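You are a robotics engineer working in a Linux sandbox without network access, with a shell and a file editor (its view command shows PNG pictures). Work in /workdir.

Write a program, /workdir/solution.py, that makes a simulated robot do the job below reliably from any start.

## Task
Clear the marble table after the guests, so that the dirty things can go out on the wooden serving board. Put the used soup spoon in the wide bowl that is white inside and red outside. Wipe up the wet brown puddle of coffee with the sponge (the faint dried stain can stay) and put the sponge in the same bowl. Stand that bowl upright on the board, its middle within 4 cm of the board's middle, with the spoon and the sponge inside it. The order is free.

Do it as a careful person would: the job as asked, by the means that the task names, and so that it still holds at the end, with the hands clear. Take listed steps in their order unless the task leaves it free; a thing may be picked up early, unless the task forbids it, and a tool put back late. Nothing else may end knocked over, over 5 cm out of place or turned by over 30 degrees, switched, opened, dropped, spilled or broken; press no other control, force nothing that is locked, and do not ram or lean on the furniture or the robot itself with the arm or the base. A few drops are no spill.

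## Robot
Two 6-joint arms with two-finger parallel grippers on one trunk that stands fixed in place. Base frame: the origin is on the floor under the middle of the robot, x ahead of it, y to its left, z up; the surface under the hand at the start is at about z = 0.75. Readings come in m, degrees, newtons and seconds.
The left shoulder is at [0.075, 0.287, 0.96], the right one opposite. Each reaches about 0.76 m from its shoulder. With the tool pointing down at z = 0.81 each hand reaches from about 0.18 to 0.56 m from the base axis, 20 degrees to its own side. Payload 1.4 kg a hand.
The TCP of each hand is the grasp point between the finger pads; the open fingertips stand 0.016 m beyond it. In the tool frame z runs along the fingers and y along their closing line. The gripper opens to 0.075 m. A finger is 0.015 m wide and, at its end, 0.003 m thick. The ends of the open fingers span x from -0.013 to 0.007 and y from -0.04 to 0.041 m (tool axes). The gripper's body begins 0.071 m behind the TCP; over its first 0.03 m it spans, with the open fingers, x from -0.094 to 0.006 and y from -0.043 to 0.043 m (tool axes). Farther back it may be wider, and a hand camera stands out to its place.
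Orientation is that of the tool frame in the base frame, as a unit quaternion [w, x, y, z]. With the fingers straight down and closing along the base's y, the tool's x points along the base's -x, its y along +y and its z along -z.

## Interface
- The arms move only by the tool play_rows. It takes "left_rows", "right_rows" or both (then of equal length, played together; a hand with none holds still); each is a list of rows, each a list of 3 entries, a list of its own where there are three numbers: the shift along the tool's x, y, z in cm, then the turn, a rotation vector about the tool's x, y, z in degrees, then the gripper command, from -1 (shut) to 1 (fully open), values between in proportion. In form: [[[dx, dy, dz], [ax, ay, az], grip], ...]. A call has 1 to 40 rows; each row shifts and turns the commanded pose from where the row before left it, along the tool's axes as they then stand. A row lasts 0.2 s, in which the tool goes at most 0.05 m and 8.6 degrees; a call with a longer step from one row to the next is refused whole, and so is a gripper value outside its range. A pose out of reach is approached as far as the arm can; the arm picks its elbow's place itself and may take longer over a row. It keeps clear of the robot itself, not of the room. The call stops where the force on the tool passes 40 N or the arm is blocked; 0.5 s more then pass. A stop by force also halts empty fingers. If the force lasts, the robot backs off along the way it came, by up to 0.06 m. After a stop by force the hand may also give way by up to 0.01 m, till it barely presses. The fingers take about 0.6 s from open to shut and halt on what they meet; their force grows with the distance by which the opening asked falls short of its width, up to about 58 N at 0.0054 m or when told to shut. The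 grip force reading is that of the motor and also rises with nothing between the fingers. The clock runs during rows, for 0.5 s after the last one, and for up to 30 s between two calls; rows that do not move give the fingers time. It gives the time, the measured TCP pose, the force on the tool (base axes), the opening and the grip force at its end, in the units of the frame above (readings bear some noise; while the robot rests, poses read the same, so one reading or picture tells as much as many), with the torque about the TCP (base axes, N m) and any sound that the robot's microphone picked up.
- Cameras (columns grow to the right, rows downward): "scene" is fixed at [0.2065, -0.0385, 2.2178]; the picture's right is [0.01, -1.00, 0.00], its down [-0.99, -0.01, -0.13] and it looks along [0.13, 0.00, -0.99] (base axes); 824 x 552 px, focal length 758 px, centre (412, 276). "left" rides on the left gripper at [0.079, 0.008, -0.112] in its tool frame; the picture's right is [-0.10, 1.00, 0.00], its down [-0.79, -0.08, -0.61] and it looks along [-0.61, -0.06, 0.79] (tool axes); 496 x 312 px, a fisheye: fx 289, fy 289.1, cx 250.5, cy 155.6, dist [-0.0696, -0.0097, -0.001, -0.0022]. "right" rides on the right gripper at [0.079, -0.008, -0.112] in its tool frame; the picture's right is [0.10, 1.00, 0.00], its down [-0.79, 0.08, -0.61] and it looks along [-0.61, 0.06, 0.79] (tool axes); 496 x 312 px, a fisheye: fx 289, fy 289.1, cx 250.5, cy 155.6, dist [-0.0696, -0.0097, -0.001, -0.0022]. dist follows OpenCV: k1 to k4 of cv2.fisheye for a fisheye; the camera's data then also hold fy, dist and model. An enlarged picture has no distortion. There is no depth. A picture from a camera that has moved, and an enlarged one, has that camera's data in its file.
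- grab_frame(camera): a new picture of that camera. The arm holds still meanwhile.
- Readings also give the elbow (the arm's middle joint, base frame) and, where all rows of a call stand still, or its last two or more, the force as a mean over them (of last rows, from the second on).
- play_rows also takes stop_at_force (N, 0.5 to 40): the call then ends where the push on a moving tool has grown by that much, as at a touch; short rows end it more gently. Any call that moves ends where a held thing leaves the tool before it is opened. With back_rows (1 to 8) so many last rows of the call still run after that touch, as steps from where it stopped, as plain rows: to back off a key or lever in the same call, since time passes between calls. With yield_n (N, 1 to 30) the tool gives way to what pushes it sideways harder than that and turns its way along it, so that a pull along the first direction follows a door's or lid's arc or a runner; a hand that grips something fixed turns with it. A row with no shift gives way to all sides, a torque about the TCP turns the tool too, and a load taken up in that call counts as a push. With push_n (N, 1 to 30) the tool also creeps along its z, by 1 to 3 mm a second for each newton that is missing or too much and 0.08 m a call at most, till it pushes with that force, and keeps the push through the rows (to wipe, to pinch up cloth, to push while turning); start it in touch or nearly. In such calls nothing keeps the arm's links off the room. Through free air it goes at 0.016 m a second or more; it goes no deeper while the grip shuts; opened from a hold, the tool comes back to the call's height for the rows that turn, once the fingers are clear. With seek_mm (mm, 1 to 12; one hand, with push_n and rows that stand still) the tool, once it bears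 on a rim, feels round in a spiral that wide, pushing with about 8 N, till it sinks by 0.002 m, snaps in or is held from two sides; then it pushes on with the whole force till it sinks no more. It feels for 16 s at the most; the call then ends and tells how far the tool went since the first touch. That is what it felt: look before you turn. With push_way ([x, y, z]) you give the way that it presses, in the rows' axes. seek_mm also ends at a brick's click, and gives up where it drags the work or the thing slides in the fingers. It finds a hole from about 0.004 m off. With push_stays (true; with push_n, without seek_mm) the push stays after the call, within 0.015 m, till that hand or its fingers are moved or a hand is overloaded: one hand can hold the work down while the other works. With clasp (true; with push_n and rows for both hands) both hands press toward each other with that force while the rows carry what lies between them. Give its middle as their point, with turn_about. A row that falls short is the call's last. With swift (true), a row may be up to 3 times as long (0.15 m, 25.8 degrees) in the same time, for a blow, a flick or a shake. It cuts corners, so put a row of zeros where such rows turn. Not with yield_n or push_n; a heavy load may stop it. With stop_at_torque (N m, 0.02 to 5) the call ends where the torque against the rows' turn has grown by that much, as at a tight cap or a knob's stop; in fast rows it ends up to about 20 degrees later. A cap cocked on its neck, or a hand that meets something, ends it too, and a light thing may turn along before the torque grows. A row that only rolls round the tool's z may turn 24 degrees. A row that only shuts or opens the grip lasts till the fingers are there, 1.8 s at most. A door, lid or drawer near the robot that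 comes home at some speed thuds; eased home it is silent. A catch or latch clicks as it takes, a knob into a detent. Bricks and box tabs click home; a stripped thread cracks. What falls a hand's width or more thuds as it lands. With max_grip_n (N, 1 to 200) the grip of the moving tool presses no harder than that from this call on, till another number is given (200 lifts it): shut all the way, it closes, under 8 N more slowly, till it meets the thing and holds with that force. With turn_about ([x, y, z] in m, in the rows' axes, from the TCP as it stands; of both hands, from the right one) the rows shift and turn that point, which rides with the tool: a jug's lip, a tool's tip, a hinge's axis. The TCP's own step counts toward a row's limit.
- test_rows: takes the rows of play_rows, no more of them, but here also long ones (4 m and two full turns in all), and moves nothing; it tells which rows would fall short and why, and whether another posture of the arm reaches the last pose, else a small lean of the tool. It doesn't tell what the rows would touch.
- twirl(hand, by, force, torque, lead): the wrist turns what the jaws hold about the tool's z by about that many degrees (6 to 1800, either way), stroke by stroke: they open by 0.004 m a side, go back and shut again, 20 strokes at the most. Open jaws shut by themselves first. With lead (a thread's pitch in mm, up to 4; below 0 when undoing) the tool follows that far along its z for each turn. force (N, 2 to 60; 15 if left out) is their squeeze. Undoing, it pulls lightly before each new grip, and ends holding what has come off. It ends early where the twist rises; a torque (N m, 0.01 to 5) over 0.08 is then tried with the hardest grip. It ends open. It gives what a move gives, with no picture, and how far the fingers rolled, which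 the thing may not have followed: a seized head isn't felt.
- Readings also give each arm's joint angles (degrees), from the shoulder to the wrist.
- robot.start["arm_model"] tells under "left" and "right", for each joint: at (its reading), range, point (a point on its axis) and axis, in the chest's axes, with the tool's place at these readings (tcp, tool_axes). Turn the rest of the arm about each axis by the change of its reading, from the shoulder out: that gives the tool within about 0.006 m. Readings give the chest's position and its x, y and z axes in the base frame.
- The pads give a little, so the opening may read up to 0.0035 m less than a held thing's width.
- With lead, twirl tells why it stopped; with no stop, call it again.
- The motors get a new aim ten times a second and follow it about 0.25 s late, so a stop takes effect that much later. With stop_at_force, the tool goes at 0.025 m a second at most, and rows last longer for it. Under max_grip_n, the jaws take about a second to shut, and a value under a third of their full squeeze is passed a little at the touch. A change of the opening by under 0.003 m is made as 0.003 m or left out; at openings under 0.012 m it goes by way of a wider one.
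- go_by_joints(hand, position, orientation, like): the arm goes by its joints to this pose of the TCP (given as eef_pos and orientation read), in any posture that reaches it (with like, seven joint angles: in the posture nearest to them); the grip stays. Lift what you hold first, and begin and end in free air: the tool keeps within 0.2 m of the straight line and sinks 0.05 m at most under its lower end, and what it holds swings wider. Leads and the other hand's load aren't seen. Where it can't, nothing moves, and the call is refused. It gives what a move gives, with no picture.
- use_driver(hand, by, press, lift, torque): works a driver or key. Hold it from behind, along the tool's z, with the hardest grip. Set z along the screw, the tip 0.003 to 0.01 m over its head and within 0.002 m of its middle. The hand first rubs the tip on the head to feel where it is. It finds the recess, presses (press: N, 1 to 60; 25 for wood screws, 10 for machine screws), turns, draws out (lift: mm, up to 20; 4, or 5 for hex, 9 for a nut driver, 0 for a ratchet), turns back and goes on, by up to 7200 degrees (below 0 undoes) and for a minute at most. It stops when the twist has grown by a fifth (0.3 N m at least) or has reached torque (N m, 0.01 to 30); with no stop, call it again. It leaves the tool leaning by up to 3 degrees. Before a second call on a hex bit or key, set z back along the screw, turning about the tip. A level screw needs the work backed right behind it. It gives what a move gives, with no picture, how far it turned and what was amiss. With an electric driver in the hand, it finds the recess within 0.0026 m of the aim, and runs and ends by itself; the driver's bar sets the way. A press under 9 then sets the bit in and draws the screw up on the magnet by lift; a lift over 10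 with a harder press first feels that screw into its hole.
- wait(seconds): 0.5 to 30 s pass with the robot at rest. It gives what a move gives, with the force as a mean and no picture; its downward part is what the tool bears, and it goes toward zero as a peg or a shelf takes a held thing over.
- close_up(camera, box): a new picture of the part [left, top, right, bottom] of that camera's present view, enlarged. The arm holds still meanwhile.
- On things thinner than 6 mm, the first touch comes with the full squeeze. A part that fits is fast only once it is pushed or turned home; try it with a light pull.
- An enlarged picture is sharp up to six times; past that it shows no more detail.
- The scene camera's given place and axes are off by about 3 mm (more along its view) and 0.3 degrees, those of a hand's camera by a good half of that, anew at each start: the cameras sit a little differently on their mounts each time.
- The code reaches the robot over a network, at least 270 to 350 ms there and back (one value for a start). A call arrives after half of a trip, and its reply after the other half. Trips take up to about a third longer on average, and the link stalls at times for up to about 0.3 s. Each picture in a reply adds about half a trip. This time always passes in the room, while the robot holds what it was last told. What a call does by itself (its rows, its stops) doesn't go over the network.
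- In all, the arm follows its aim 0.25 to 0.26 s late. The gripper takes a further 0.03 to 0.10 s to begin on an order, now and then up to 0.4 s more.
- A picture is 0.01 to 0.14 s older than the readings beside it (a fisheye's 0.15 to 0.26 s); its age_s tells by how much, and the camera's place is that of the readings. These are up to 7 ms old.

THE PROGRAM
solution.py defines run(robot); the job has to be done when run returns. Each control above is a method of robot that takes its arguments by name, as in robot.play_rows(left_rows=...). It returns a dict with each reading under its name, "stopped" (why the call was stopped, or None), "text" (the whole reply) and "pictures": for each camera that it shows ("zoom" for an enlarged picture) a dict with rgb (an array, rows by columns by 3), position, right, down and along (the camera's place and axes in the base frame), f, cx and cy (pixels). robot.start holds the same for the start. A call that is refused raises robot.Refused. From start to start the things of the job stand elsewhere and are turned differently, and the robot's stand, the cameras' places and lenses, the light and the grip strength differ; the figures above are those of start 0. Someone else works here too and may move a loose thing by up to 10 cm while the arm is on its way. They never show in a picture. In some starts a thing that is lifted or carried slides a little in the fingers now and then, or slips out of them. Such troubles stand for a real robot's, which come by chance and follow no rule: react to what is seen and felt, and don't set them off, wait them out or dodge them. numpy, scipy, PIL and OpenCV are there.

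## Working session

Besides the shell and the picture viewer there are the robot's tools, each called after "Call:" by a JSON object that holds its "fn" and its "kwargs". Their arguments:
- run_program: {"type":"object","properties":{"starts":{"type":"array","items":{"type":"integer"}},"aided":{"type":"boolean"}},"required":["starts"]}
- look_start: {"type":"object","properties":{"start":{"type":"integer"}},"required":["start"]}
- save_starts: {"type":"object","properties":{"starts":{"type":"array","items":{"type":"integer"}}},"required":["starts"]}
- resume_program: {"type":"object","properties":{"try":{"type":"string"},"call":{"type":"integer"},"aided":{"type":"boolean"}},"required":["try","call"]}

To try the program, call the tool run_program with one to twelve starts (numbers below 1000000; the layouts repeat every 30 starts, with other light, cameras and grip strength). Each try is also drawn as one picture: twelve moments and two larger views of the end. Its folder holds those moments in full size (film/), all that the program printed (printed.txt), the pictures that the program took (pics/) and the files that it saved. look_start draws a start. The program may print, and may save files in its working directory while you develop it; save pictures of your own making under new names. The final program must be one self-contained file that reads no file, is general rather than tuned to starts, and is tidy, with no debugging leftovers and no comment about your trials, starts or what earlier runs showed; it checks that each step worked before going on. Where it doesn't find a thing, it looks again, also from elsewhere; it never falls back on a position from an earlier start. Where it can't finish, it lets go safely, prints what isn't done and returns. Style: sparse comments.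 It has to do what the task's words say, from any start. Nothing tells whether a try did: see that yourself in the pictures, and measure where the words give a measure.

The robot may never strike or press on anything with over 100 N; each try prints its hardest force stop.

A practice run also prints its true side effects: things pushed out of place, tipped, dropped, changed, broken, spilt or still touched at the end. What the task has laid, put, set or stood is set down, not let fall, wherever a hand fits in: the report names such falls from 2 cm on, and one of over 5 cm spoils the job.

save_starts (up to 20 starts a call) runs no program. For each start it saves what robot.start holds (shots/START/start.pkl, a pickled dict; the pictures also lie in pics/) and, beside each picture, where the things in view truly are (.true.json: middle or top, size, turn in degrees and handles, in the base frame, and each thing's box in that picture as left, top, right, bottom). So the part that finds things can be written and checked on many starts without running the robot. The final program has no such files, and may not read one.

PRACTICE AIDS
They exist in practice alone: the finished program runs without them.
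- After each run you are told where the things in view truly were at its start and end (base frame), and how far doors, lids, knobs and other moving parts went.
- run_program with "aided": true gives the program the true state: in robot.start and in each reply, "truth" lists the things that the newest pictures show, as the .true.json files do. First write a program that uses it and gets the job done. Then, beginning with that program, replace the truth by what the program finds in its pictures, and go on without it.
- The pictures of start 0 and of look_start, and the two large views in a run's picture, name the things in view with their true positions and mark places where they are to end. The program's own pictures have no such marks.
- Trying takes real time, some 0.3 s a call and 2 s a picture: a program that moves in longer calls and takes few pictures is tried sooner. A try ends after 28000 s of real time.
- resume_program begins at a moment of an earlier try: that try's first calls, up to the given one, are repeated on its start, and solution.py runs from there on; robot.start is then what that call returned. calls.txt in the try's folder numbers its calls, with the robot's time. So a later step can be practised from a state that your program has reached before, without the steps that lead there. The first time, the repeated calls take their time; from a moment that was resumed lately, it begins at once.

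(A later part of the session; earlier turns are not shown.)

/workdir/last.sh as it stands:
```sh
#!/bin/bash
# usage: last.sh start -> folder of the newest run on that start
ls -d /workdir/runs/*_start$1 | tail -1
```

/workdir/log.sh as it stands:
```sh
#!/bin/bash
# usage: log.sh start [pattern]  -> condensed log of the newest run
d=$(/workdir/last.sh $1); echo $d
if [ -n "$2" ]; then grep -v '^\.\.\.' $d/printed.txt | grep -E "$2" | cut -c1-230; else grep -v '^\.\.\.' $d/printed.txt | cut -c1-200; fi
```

```bash
cd /workdir && ./log.sh 102 | sed -n '/^#150 /,$p' | cut -c1-210; ./log.sh 39 | grep -B14 -A8 "was stopped" | cut -c1-200 | head -40
```

```text
#150 pic scene survey spoon[601 220 816]t43y-113 sponge[583 152 806]top0.829
#151 pic zoom look_into_bowl
#152 pic zoom survey
== survey {'bowl': ('[578 152 750]', 0), 'board': ('[733 -124 750]', 54), 'spoon': ('[599 204 808]', -112), 'sponge': ('[590 142 795]', 14)} in {'spoon', 'sponge'} coffee None sponge 
   bowl:1.51 board:0.94 bowl:1.48 handle:0.27 sponge:0.99 edge:1.00 
-- plan_bowl  ease 0.80 right 0.2s 
#153 307s r travel<approach p[450 86 898] err[-1 -2 -2] rot[-0.3 0.5 -0.1] F[-3 -4 2] w36.1 g0 
#154 pic scene bowl_is_gone
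   found [578 152 750] yaw 0 shift [0 0] sure 1.58
#155 309s r line<approach p[465 96 873] err[-2 -1 -2] rot[0.0 0.6 -0.1] F[-3 -3 1] w36.1 g0 
#156 pic right sight
   found [586 172 764] yaw -0 shift [8 20] sure 0.72
#157 313s r line<approach p[485 124 865] err[1 1 1] rot[0.1 -0.2 0.2] F[-5 -6 1] w36.1 g0 
#158 pic right sight
   found [585 174 762] yaw -0 shift [7 22] sure 0.83
#159 318s r line<place_bowl p[512 142 813] err[-0 0 0] rot[0.2 -0.0 -0.2] F[-7 -6 1] w36.1 g0 
#160 320s r jaws<close_on p[517 149 822] err[5 8 10] rot[1.5 -1.6 0.3] F[-3 -0 1] w10.3 g51 
#161 322s r bear<place_bowl p[519 149 826] err[7 8 13] rot[2.0 -2.2 0.2] F[7 7 -4] w10.3 g51 
#162 324s r line<carry_to p[498 130 839] err[0 0 0] rot[0.0 0.0 0.0] F[-1 0 -2] w11.0 g51 the right arm was stopped: stopped in row 5 (right hand): the arm was blocked; the commanded pose is now the m
the right arm was stopped: stopped in row 5 (right hand): the arm was blocked; the commanded pose is now the measured one
#163 326s r line<touch_down p[498 130 839] err[-0 0 0] rot[0.2 0.0 0.0] F[-0 -0 -1] w10.6 g51 
#164 327s r line<touch_down p[500 132 837] err[2 2 4] rot[0.6 -0.6 -0.1] F[-2 -2 2] w10.6 g51 
#165 328s r line<touch_down p[501 133 836] err[3 3 9] rot[1.0 -1.1 -0.0] F[-2 -2 3] w10.6 g52 
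#166 329s r line<recover p[500 132 839] err[1 2 3] rot[0.6 -0.5 0.1] F[4 3 -4] w10.6 g51 
#167 331s r jaws<recover p[503 135 842] err[5 5 6] rot[1.4 -1.5 -0.1] F[1 1 -2] w41.0 g1 
#168 333s r recover<run p[481 123 924] err[9 8 16] rot[3.6 -3.6 -0.3] F[4 2 -0] w40.7 g0 
#169 338s r travel<park p[199 -443 965] err[-1 7 -35] rot[3.4 -3.4 -0.4] F[2 -2 2] w40.7 g0 
#170 pic scene survey spoon[582 209 818]t45y-98 bowl[557 143 792]t0y58 sponge[571 137 801]top0.833
#171 pic zoom look_into_bowl
#172 pic zoom survey
== survey {'bowl': ('[560 132 750]', 0), 'board': ('[733 -124 750]', 54), 'spoon': ('[577 186 808]', -108), 'sponge': ('[577 126 795]', 7)} in {'spoon', 'sponge'} coffee None sponge 
   bowl:1.51 board:0.94 bowl:1.45 handle:0.26 sponge:0.99 edge:0.99 
-- plan_bowl  ease 0.90 right 0.2s 
#173 344s r travel<approach p[433 71 906] err[-1 3 7] rot[0.0 -0.5 0.2] F[-3 -3 0] w35.7 g0 
#174 pic scene bowl_is_gone
   found [558 132 750] yaw 0 shift [-2 0] sure 1.58
#175 346s r line<approach p[448 79 882] err[-0 2 7] rot[0.5 -0.4 0.1] F[-7 -4 0] w35.7 g0 
#176 pic right sight
   found [566 152 764] yaw -0 shift [6 20] sure 0.77
#177 351s r line<approach p[464 103 864] err[-1 0 1] rot[0.1 -0.2 -0.1] F[-7 -6 -0] w35.7 g0 
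#178 pic right sight
   found [571 153 760] yaw -0 shift [11 21] sure 0.79
#179 356s r line<place_bowl p[499 116 808] err[1 -2 -0] rot[-0.3 -0.1 0.2] F[-6 -5 2] w35.7 g0 
#180 357s r jaws<close_on p[506 123 818] err[8 5 9] rot[0.9 -1.6 0.2] F[-1 -0 3] w9.9 g51 
#181 359s r bear<place_bowl p[508 124 820] err[9 5 11] rot[1.3 -2.2 0.2] F[-5 -6 -2] w9.9 g51 
#182 362s r line<carry_to p[483 103 830] err[0 0 0] rot[0.0 0.0 0.0] F[-1 0 -3] w9.9 g50 the right arm was stopped: stopped in row 5 (right hand): the arm was blocked; the commanded pose is now the me
the right arm was stopped: stopped in row 5 (right hand): the arm was blocked; the commanded pose is now the measured one
#183 363s r line<touch_down p[483 103 829] err[0 0 -0] rot[0.0 0.0 0.0] F[0 -0 -2] w9.9 g51 
#184 364s r line<touch_down p[484 104 828] err[2 1 4] rot[0.5 -0.6 -0.1] F[-3 -2 0] w9.9 g51 
#185 365s r line<touch_down p[487 107 826] err[4 4 9] rot[1.2 -1.3 -0.0] F[-4 -3 1] w9.9 g52 
#186 366s r line<recover p[487 107 828] err[4 4 2] rot[1.1 -1.3 -0.0] F[-2 -3 -6] w9.9 g52 
#187 368s r jaws<recover p[488 107 830] err[5 5 3] rot[1.3 -1.4 -0.0] F[-3 -2 -4] w39.9 g0 
#188 370s r recover<run p[468 97 916] err[10 8 17] rot[3.6 -4.2 -0.5] F[4 1 -1] w39.9 g0 
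#189 374s r travel<park p[201 -443 964] err[1 7 -35] rot[3.8 -4.3 -0.3] F[2 -3 2] w39.9 g0 
#190 pic scene survey spoon[553 177 815]t43y-88 bowl[534 119 792]t0y52 sponge[548 112 802]top0.845
#191 pic zoom look_into_bowl
#192 pic zoom survey
== survey {'bowl': ('[536 110 750]', 0), 'board': ('[733 -124 750]', 54), 'spoon': ('[548 165 808]', -102), 'sponge': ('[555 102 795]', 4)} in {'spoon', 'sponge'} coffee None sponge 
   bowl:1.56 board:0.94 bowl:1.48 handle:0.21 sponge:0.88 edge:0.92 
-- plan_bowl  ease 0.90 right 0.2s 
#193 381s r travel<approach p[409 49 906] err[-0 3 6] rot[0.6 -0.4 -0.0] F[-4 -5 1] w35.7 g0 
#194 pic scene bowl_is_gone
   found [536 108 750] yaw 0 shift [0 -2] sure 1.59
#195 383s r line<approach p[424 56 880] err[-1 1 5] rot[0.3 -0.2 -0.2] F[-5 -4 -1] w35.7 g0 
#196 pic right sight
   found [547 129 761] yaw -0 shift [11 19] sure 0.74
#197 387s r line<approach p[447 78 860] err[2 -1 -1] rot[0.0 -0.3 0.1] F[-3 -4 0] w35.7 g0 
#198 pic right sight
   found [547 130 760] yaw -0 shift [11 20] sure 0.80
#199 392s r line<place_bowl p[472 96 809] err[-2 -0 -0] rot[0.0 0.4 0.1] F[-5 -4 2] w35.7 g0 
#200 394s r jaws<close_on p[480 104 818] err[6 7 10] rot[1.2 -1.6 0.2] F[-0 0 2] w10.3 g51 
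#201 396s r bear<place_bowl p[482 104 820] err[7 8 12] rot[1.7 -1.9 0.1] F[-3 -3 -3] w10.3 g51 
#202 398s r line<carry_to p[473 96 854] err[-1 -1 -7] rot[-0.5 0.6 -0.0] F[0 1 -8] w10.3 g51 
#203 399s r line<carry_to p[498 67 859] err[-2 -1 -2] rot[-0.4 0.4 -0.3] F[4 3 -7] w10.3 g51 
#204 401s r line<carry_to p[527 40 865] err[0 -0 5] rot[0.0 -0.3 -0.2] F[-1 -1 -4] w10.3 g51 
#205 403s r line<carry_to p[552 12 865] err[-1 -1 5] rot[0.0 -0.5 -0.3] F[-8 -5 -6] w10.3 g50 
#206 404s r line<carry_to p[580 -16 866] err[-0 -0 5] rot[0.2 -0.4 -0.1] F[-8 -5 -6] w10.3 g51 
#207 406s r line<carry_to p[608 -44 866] err[-0 -0 5] rot[0.5 -0.4 -0.1] F[-9 -4 -6] w10.3 g50 
#208 408s r line<carry_to p[637 -71 866] err[0 -0 6] rot[0.3 -0.5 -0.1] F[1 1 -6] w10.3 g51 
#209 410s r line<carry_to p[664 -100 866] err[-1 -1 5] rot[0.3 -0.5 -0.2] F[-14 -4 -6] w10.3 g51 
#210 pic scene board_is_gone spoon[782 -85 859]t41y-136 bowl[728 -113 840]t9y14 sponge[736 -128 847]top0.886
   board gone False
#211 412s r line<place_bowl p[667 -99 840] err[2 -0 9] rot[0.3 -0.7 -0.6] F[-2 -1 -2] w10.3 g51 
#212 414s r place_bowl<run p[667 -99 836] err[2 -0 10] rot[0.2 -1.0 -0.5] F[6 2 4] w10.3 g51 
#213 416s r jaws<let_go p[666 -98 836] err[1 1 10] rot[-0.3 -0.9 -0.2] F[0 -0 0] w36.5 g0 
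#214 419s r line<place_bowl p[607 -97 910] err[-1 2 1] rot[0.4 0.1 -0.2] F[6 3 1] w36.5 g0 
#215 423s r travel<park p[198 -447 1002] err[-2 3 2] rot[0.1 -0.3 -0.1] F[0 -0 0] w36.5 g0 
#216 pic scene survey spoon[780 -77 832]t43y-127 bowl[728 -108 810]t0y15 sponge[736 -121 820]top0.863
#217 pic zoom look_into_bowl
#218 pic zoom survey
== survey {'bowl': ('[730 -118 768]', 0), 'board': ('[734 -124 750]', 55), 'spoon': ('[777 -87 826]', -146), 'sponge': ('[740 -128 813]', 141)} in {'spoon', 'sponge'} coffee None sponge 
   bowl:1.65 board:0.82 bowl:1.71 handle:0.29 sponge:0.99 edge:0.99 
All done.

#85 164s l line<approach p[597 187 812] err[1 1 2] rot[-0.5 -0.3 0.1] F[-10 3 1] w74.8 g0 
#86 pic left sight
   found [596 190 750] yaw 41 shift [-6 -2] sure 1.00
#87 166s l line<approach p[586 186 799] err[-4 2 -11] rot[0.6 1.5 -0.1] F[12 -4 -3] w74.8 g0 
#88 pic left sight sponge[587 192 766]top0.782
   found [595 190 750] yaw 43 shift [-1 0] sure 1.00
#89 168s l line<approach p[589 186 807] err[-1 1 -3] rot[0.4 0.2 -0.1] F[4 -1 -1] w74.8 g0 
#90 pic left sight
   found [595 190 750] yaw 46 shift [0 1] sure 1.00
#91 171s l line<touch_down p[593 182 776] err[4 -2 10] rot[-0.1 -1.0 0.1] F[-9 3 1] w74.8 g0 
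#92 172s l line<touch_down p[594 182 775] err[5 -2 15] rot[-0.2 -1.4 0.1] F[-6 3 2] w75.0 g0 
#93 173s l line<take p[593 183 792] err[3 -1 7] rot[0.0 -0.5 0.1] F[2 -0 -2] w74.8 g0 
#94 178s l jaws<close_on p[597 182 803] err[8 -3 19] rot[-0.4 -2.0 0.2] F[8 -3 0] w24.2 g8 
#95 180s l line<take p[592 183 828] err[2 -2 8] rot[-0.0 -0.9 0.0] F[-8 3 -3] w17.2 g7 
#96 181s l travel<rub p[592 182 831] err[0 0 0] rot[0.0 0.0 0.0] F[-6 3 -1] w0.0 g6 the left arm was stopped: stopped in row 1 (left hand): the held thing left the tool; the commanded pose is now the 
the left arm was stopped: stopped in row 1 (left hand): the held thing left the tool; the commanded pose is now the measured one
#97 183s l recover<run p[570 160 898] err[0 -0 -4] rot[-0.1 0.1 -0.2] F[9 -4 -1] w0.0 g5 
#98 187s l travel<park p[199 450 997] err[-1 -0 -3] rot[0.0 -0.1 -0.2] F[4 3 2] w0.0 g5 
#99 pic scene survey sponge[598 175 766]top0.782
#100 pic zoom look_into_bowl
#101 pic zoom survey
== survey {'bowl': ('[412 -256 768]', 0), 'board': ('[397 -262 750]', 12), 'spoon': ('[428 -310 826]', 106), 'sponge': ('[595 171 750]', 29)} in {'spoon'} coffee 4735 sponge 
   bowl:1.78 board:0.81 bowl:1.84 handle:0.44 sponge:0.00 edge:0.00 sponge:1.00 edge:0.99 
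-- plan_pick sponge ease 0.88 left 0.0s uses 16 best 1.00
```

View /workdir/runs/022_start102/film.png

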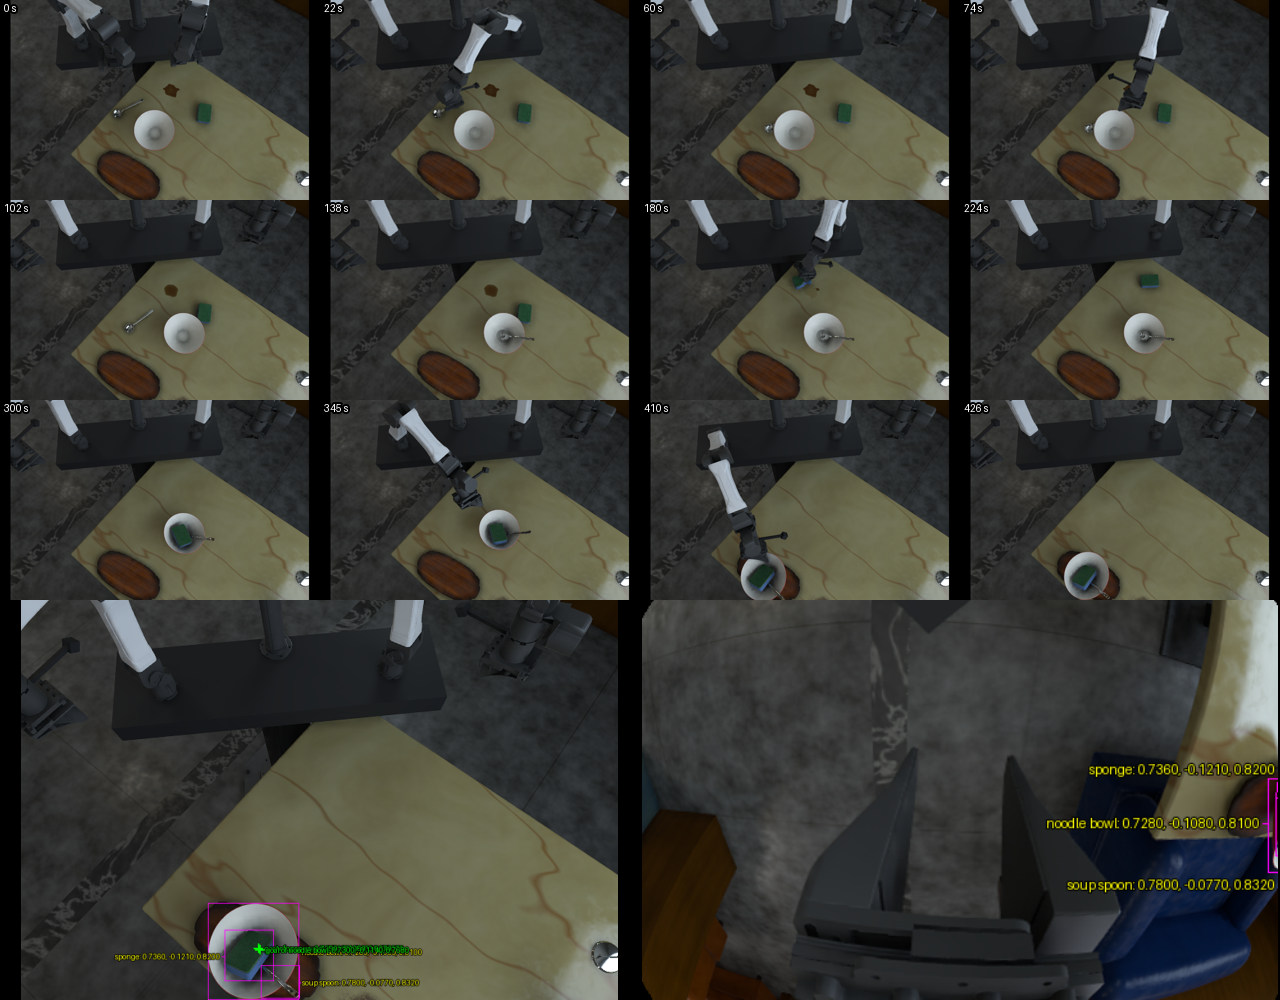

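```bash
cd /workdir && wc -l src/*.py && cat src/a_geometry.py src/c_arm.py
```

```text
  174 src/a_geometry.py
  169 src/b_vision.py
  140 src/c_arm.py
  132 src/d_plan.py
  420 src/e_job.py
   77 src/z_spy.py
 1112 total
"""Clears the table: spoon and sponge into the bowl, puddle wiped up, bowl onto the board."""
import re
from itertools import product

import cv2
import numpy as np
from scipy.ndimage import median_filter, uniform_filter1d
from scipy.spatial import cKDTree
from scipy.spatial.transform import Rotation

TABLE, BOARD_TOP = 0.75, 0.768
RIM_RADIUS, RIM_HEIGHT = 0.095, 0.085
UP = np.array([0.0, 0.0, 1.0])
DOWN = np.diag([-1.0, 1.0, -1.0])
SIDE = {'left': 1, 'right': -1}
UPPER, FORE, FORE_BEND = 0.264, np.hypot(0.245, 0.06), np.arctan2(0.06, 0.245)
WRIST, HAND = 0.074, np.array([0.044, 0.0, 0.1663])
Q_MIN = np.radians([-148, -88, 2, -88, -88, -118])
Q_MAX = np.radians([173, 118, 175, 88, 88, 118])
STIFFNESS = np.array([80.0, 80.0, 80.0, 10.0, 10.0, 10.0])
FRICTION = np.radians([0.2, 0.62, 0.42, 0.28, 0.4, 0.26])
OPEN = 0.075


class Setback(Exception):
    """A step did not go as planned; the table has to be looked at anew."""


# ---------------------------------------------------------------- geometry

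def rx(a):
    c, s = np.cos(a), np.sin(a)
    return np.array([[1.0, 0, 0], [0, c, -s], [0, s, c]])


def ry(a):
    c, s = np.cos(a), np.sin(a)
    return np.array([[c, 0, s], [0, 1.0, 0], [-s, 0, c]])


def rz(a):
    c, s = np.cos(a), np.sin(a)
    return np.array([[c, -s, 0], [s, c, 0], [0, 0, 1.0]])


def heading(a):
    return np.array([np.cos(a), np.sin(a), 0.0])


def wrap(a):
    return (a + np.pi) % (2 * np.pi) - np.pi


def apart(a, b):
    return np.hypot(a[0] - b[0], a[1] - b[1])


def around(n):
    return np.arange(n) * 2 * np.pi / n


def best_of(candidates):
    return max(candidates, key=lambda candidate: candidate[0], default=(-9.0,) + (None,) * 3)


class Pose:
    def __init__(self, p, R):
        self.p, self.R = np.array(p, float), R

    def __matmul__(self, other):
        return Pose(self.p + self.R @ other.p, self.R @ other.R)

    def __add__(self, shift):
        return Pose(self.p + shift, self.R)

    def inverse(self):
        return Pose(-self.R.T @ self.p, self.R.T)

    def carry(self, points):
        return self.p + points @ self.R.T

    def back(self, distance):
        return self + -distance * self.R[:, 2]

    def steps_to(self, other, step):
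        spin = Rotation.from_matrix(self.R.T @ other.R).as_rotvec()
        n = int(max(np.linalg.norm(other.p - self.p) / step, np.linalg.norm(spin) / min(0.14, 5 * step))) + 1
        return [Pose(self.p + (other.p - self.p) * t, self.R @ Rotation.from_rotvec(spin * t).as_matrix())
                for t in np.arange(1, n + 1) / n]

    @property
    def yaw(self):
        return np.arctan2(self.R[1, 0], self.R[0, 0])


def foot(hand):
    return np.array([0.06, 0.3 * SIDE[hand], 0.96])


def links(hand, q):
    """The elbow, the two joints of the wrist and the tool's pose."""
    fore = q[1] + q[2] - np.pi / 2
    pitch = fore + q[3]
    chain = [[0.02, 0, 0] + UPPER * ry(q[1])[:, 2], FORE * ry(fore - FORE_BEND)[:, 0], WRIST * ry(pitch)[:, 0]]
    joints = foot(hand) + np.cumsum(chain, 0) @ rz(q[0]).T
    R = rz(q[0]) @ ry(pitch - np.pi / 2) @ rx(q[4]) @ rz(q[5]) @ DOWN
    return joints, Pose(joints[2] + R @ HAND, R)


def posture(hand, pose):
    """The joint angles for a pose, and how far (m) it lies inside the arm's range."""
    w = pose.p - pose.R @ HAND - foot(hand)
    swing = np.arctan2(w[1], w[0])
    M = rz(-swing) @ pose.R @ DOWN
    pitch = np.arctan2(M[0, 2], M[2, 2]) + np.pi / 2
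    r, z = np.hypot(w[0], w[1]) - 0.02 - WRIST * np.cos(pitch), w[2] + WRIST * np.sin(pitch)
    d = np.hypot(r, z)
    inner, rise, tilt = np.clip([(UPPER ** 2 + FORE ** 2 - d * d) / (2 * UPPER * FORE),
                                 (UPPER ** 2 + d * d - FORE ** 2) / (2 * UPPER * d), -M[1, 2]], -1, 1)
    shoulder, elbow = np.arctan2(r, z) - np.arccos(rise), np.pi - np.arccos(inner) + FORE_BEND
    q = np.array([swing, shoulder, elbow, wrap(pitch - shoulder - elbow + np.pi / 2),
                  np.arcsin(tilt), np.arctan2(M[1, 0], M[1, 1])])
    return q, min(UPPER + FORE - d, 0.2 * np.minimum(q - Q_MIN, Q_MAX - q).min())


def hand_balls(width):
    """The gripper as balls (x, y, z, radius) in the tool frame."""
    rods = [((-0.044, 0, -0.1, 0.032), (-0.044, 0, -0.175, 0.042), 4),
            ((0.0, 0, -0.12, 0.012), (0.088, 0, -0.118, 0.02), 5)]
    rods += [((-0.078, y, -0.074, 0.018), (-0.008, y, -0.074, 0.018), 4) for y in (-0.029, 0, 0.029)]
    rods += [((0.001, s * (width / 2 + 0.001), 0.012, 0.004), (x, s * (width / 2 + 0.014), -0.048, 0.014), 8)
             for s in (-1, 1) for x in (-0.005, -0.032, -0.06)]
    return np.vstack([np.linspace(*rod) for rod in rods])


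def arm_balls(hand, q, in_hand):
    joints, tool = links(hand, q)
    arm = np.vstack([np.linspace(joints[0], joints[1], 8), joints[1:].mean(0)])
    return np.vstack([tool.carry(in_hand[:, :3]), arm]), np.r_[in_hand[:, 3], np.full(len(arm), 0.042)]


def loop(a, b, z, power=2.0, x=0.0, n=40):
    c, s = np.cos(around(n)), np.sin(around(n))
    r = (np.abs(c / a) ** power + np.abs(s / b) ** power) ** (-1 / power)
    return np.column_stack([x + r * c, r * s, np.full(n, z)])


def bowl_radius(height):
    return np.interp(height, [0, 0.008, 0.02, 0.04, 0.06, RIM_HEIGHT], [0.031, 0.032, 0.046, 0.064, 0.079, RIM_RADIUS])


# Each thing is a list of convex parts, given by points round the middle of its underside.
SHAPES = {
    'bowl': [np.vstack([loop(bowl_radius(h), bowl_radius(h), h) for h in np.linspace(0, RIM_HEIGHT, 9)])],
    'board': [np.vstack([loop(0.16 * k, 0.077 * k, 0.014, 2.8, n=64) for k in (1, 0.8, 0.6, 0.4, 0.2)])],
    'sponge': [np.vstack([loop(0.045 * k, 0.031 * k, z, 8, n=32) for k, z in ((1, 0.002), (1, 0.031), (0.5, 0.032))])],
    'sponge on edge': [np.vstack([loop(0.045, 0.016, z, 8, n=32) for z in (0.002, 0.062)])],
    'spoon': [loop(0.0225, 0.0225, 0.01, x=0.066, n=16),
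              np.vstack([np.linspace((-0.087, 0.006 * s, 0.006), (0.044, 0.003 * s, 0.016), 12) for s in (-1, 1)])],
}


def standing(x, y, z, yaw=0.0):
    return Pose((x, y, z), rz(yaw))


def points_of(name, pose):
    return pose.carry(np.vstack(SHAPES[name]))


def holding(name, grasp, width, radius=0.003):
    """The gripper's balls together with those of a thing in it."""
    thing = points_of(name, grasp.inverse())
    return np.vstack([hand_balls(width), np.column_stack([thing, np.full(len(thing), radius)])])


# ---------------------------------------------------------------- arms

class Obstacles:
    def __init__(self, things, without=()):
        self.tree = cKDTree(np.vstack([points_of(name, pose) for name, pose in things.items() if name not in without]
                                      + [np.zeros((1, 3))]))

    def gap(self, centres, radii):
        trunk = np.linalg.norm(np.maximum(np.abs(centres) - (0.18, 0.37, 0.89), 0), axis=1)
        table = np.where(radii > 0.012, centres[:, 2] - TABLE, 1.0)
        return (np.min([self.tree.query(centres, distance_upper_bound=0.1)[0], trunk, table], 0) - radii).min()

    def ease(self, hand, pose, balls):
        """1 where the arm takes the pose with room to spare, 0 or less where it cannot."""
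        q, margin = posture(hand, pose)
        if margin < 0:
            return margin - 2
        return min(margin / 0.04, self.gap(*arm_balls(hand, q, balls)) / 0.02, 1.0)


class Arm:
    """Moves one arm along goal poses, allowing for the give and the friction of its joints."""

    def __init__(self, robot, hand):
        self.robot, self.hand = robot, hand
        self.home = Pose((0.2, 0.45 * SIDE[hand], 1.0), rz(0.8 * SIDE[hand]) @ DOWN)
        self.opening, self.held, self.grasp, self.source = OPEN, None, None, None
        self.read(robot.start)
        self.restart()

    def read(self, reply):
        w, x, y, z = reply[self.hand + '_orientation']
        self.pose = Pose(reply[self.hand + '_eef_pos'], Rotation.from_quat([x, y, z, w]).as_matrix())
        self.width = reply[self.hand + '_width']

    def restart(self):
        self.goal = self.sent = self.pose
        self.q, self.sense = posture(self.hand, self.pose)[0], np.zeros(6)
        self.trim, self.load = np.zeros(6), 0.0

    def balls(self):
        balls = holding(self.held, self.grasp, self.width, 0.008) if self.held else hand_balls(self.width)
        return arm_balls(self.hand, posture(self.hand, self.pose)[0], balls)

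    def command(self, goal, load):
        q = posture(self.hand, goal)[0]
        self.q, self.sense = q, np.clip(self.sense + (q - self.q) / 0.002, -1, 1)
        if load:
            at = self.grasp.inverse().p if self.held else 0.016 * UP
            heights = [links(self.hand, q + dq)[1].carry(at)[2] for dq in np.vstack([np.eye(6) * 1e-3, np.zeros(6)])]
            q = q + load * (np.array(heights[:6]) - heights[6]) / 1e-3 / STIFFNESS
        return links(self.hand, np.clip(q + self.sense * FRICTION + self.trim, Q_MIN + 0.01, Q_MAX - 0.01))[1]

    def follow(self, goals, load=None, **options):
        load = self.load if load is None else load
        rows, poses = [], []
        for goal, part in zip(goals, np.linspace(self.load, load, len(goals) + 1)[1:]):
            for pose in self.sent.steps_to(self.command(goal, part), 0.048):
                step, self.sent = self.sent.inverse() @ pose, pose
                rows.append([(100 * step.p).tolist(), Rotation.from_matrix(step.R).as_rotvec(degrees=True).tolist(),
                             2 * self.opening / OPEN - 1])
                poses.append(pose)
        self.goal, self.load = goals[-1], load
        for first in range(0, len(rows), 40):
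            self.play(rows[first:first + 40], poses[first:first + 40], options)

    def play(self, rows, poses, options):
        reply = self.robot.play_rows(**{self.hand + '_rows': rows}, **options)
        self.read(reply)
        if reply['stopped']:
            self.restart()
            raise Setback(f"the {self.hand} arm was stopped: {reply['stopped']}")
        # A row that is well out of reach ends the call, but stays the commanded pose.
        short = re.search(r'out of reach.*row (\d+)', reply['text'])
        cut = poses[:int(short[1])][-1] if short else poses[-1]
        if np.linalg.norm(cut.p - self.pose.p) < np.linalg.norm(poses[-1].p - self.pose.p) - 0.01:
            self.restart()
            self.sent = cut
            raise Setback(f'the {self.hand} arm fell short')

    def line(self, goal, step=0.015):
        self.follow(self.goal.steps_to(goal, step))

    def bear(self, load):
        """Takes up a weight (N) without moving; below zero, presses down."""
        self.follow([self.goal] * 5, load)

    def take_up_lag(self):
        """Adds the joints' present lag to the commands that follow; only for free air."""
        lag = posture(self.hand, self.goal)[0] - posture(self.hand, self.pose)[0]
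        self.trim = np.clip(self.trim + lag, -0.12, 0.12)

    def touch_down(self, goal, above, below):
        """Feels downward for what should lie at the goal; gives the pose of first touch."""
        lag = free = 0.0
        for height in np.arange(above, -below, -0.006):
            self.line(goal + height * UP, 0.006)
            before, lag = lag, self.pose.p[2] - self.goal.p[2]
            if lag < before + 0.001:
                free = max(lag, 0.0)
            elif height < above and lag > free + 0.0055 + 0.2 * max(height, 0):
                break
        return self.goal + (self.pose.p[2] - self.goal.p[2]) * UP

    def jaws(self, opening, **options):
        self.opening = opening
        self.follow([self.goal], **options)

    def travel(self, goal, things, step=0.04):
        """Goes by the joints, raising the shoulder on the way as far as the things demand."""
        obstacles = Obstacles(things, [self.held])
        balls = holding(self.held, self.grasp, self.width) if self.held else hand_balls(max(self.width, self.opening))
        qa, qb = posture(self.hand, self.goal)[0], posture(self.hand, goal)[0]
        t = np.linspace(0, 1, 25)[:, None]
        best = -np.inf
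        for rise in np.arange(0, 0.75, 0.07):
            way = qa + (qb - qa) * (t * t * (3 - 2 * t)) - rise * np.sin(np.pi * t) * np.eye(6)[1]
            gaps = np.array([obstacles.gap(*arm_balls(self.hand, q, balls)) for q in way])
            spare = (gaps - np.minimum(0.03, np.minimum(gaps[0] + 0.1 * t, gaps[-1] + 0.1 * (1 - t))[:, 0])).min()
            if spare > best:
                best, path = spare, way
            if spare > -0.003:
                break
        if best < -0.025:
            raise Setback(f'no free way for the {self.hand} arm')
        poses = [links(self.hand, q)[1] for q in path]
        lengths = np.maximum(np.linalg.norm(np.diff([pose.p for pose in poses], axis=0), axis=1),
                             np.abs(np.diff(path, axis=0)).max(1) / 3)
        along = np.r_[0, np.cumsum(lengths)]
        marks = np.linspace(0, along[-1], int(along[-1] / step) + 2)[1:]
        self.trim = np.zeros(6)
        self.follow([links(self.hand, q)[1] for q in np.transpose([np.interp(marks, along, q) for q in path.T])])

    def park(self, things):
        if np.linalg.norm(self.pose.p - self.home.p) > 0.03:
            self.travel(self.home, things)
            if np.linalg.norm(self.pose.p - self.sent.p) > 0.015:
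                self.restart()
```

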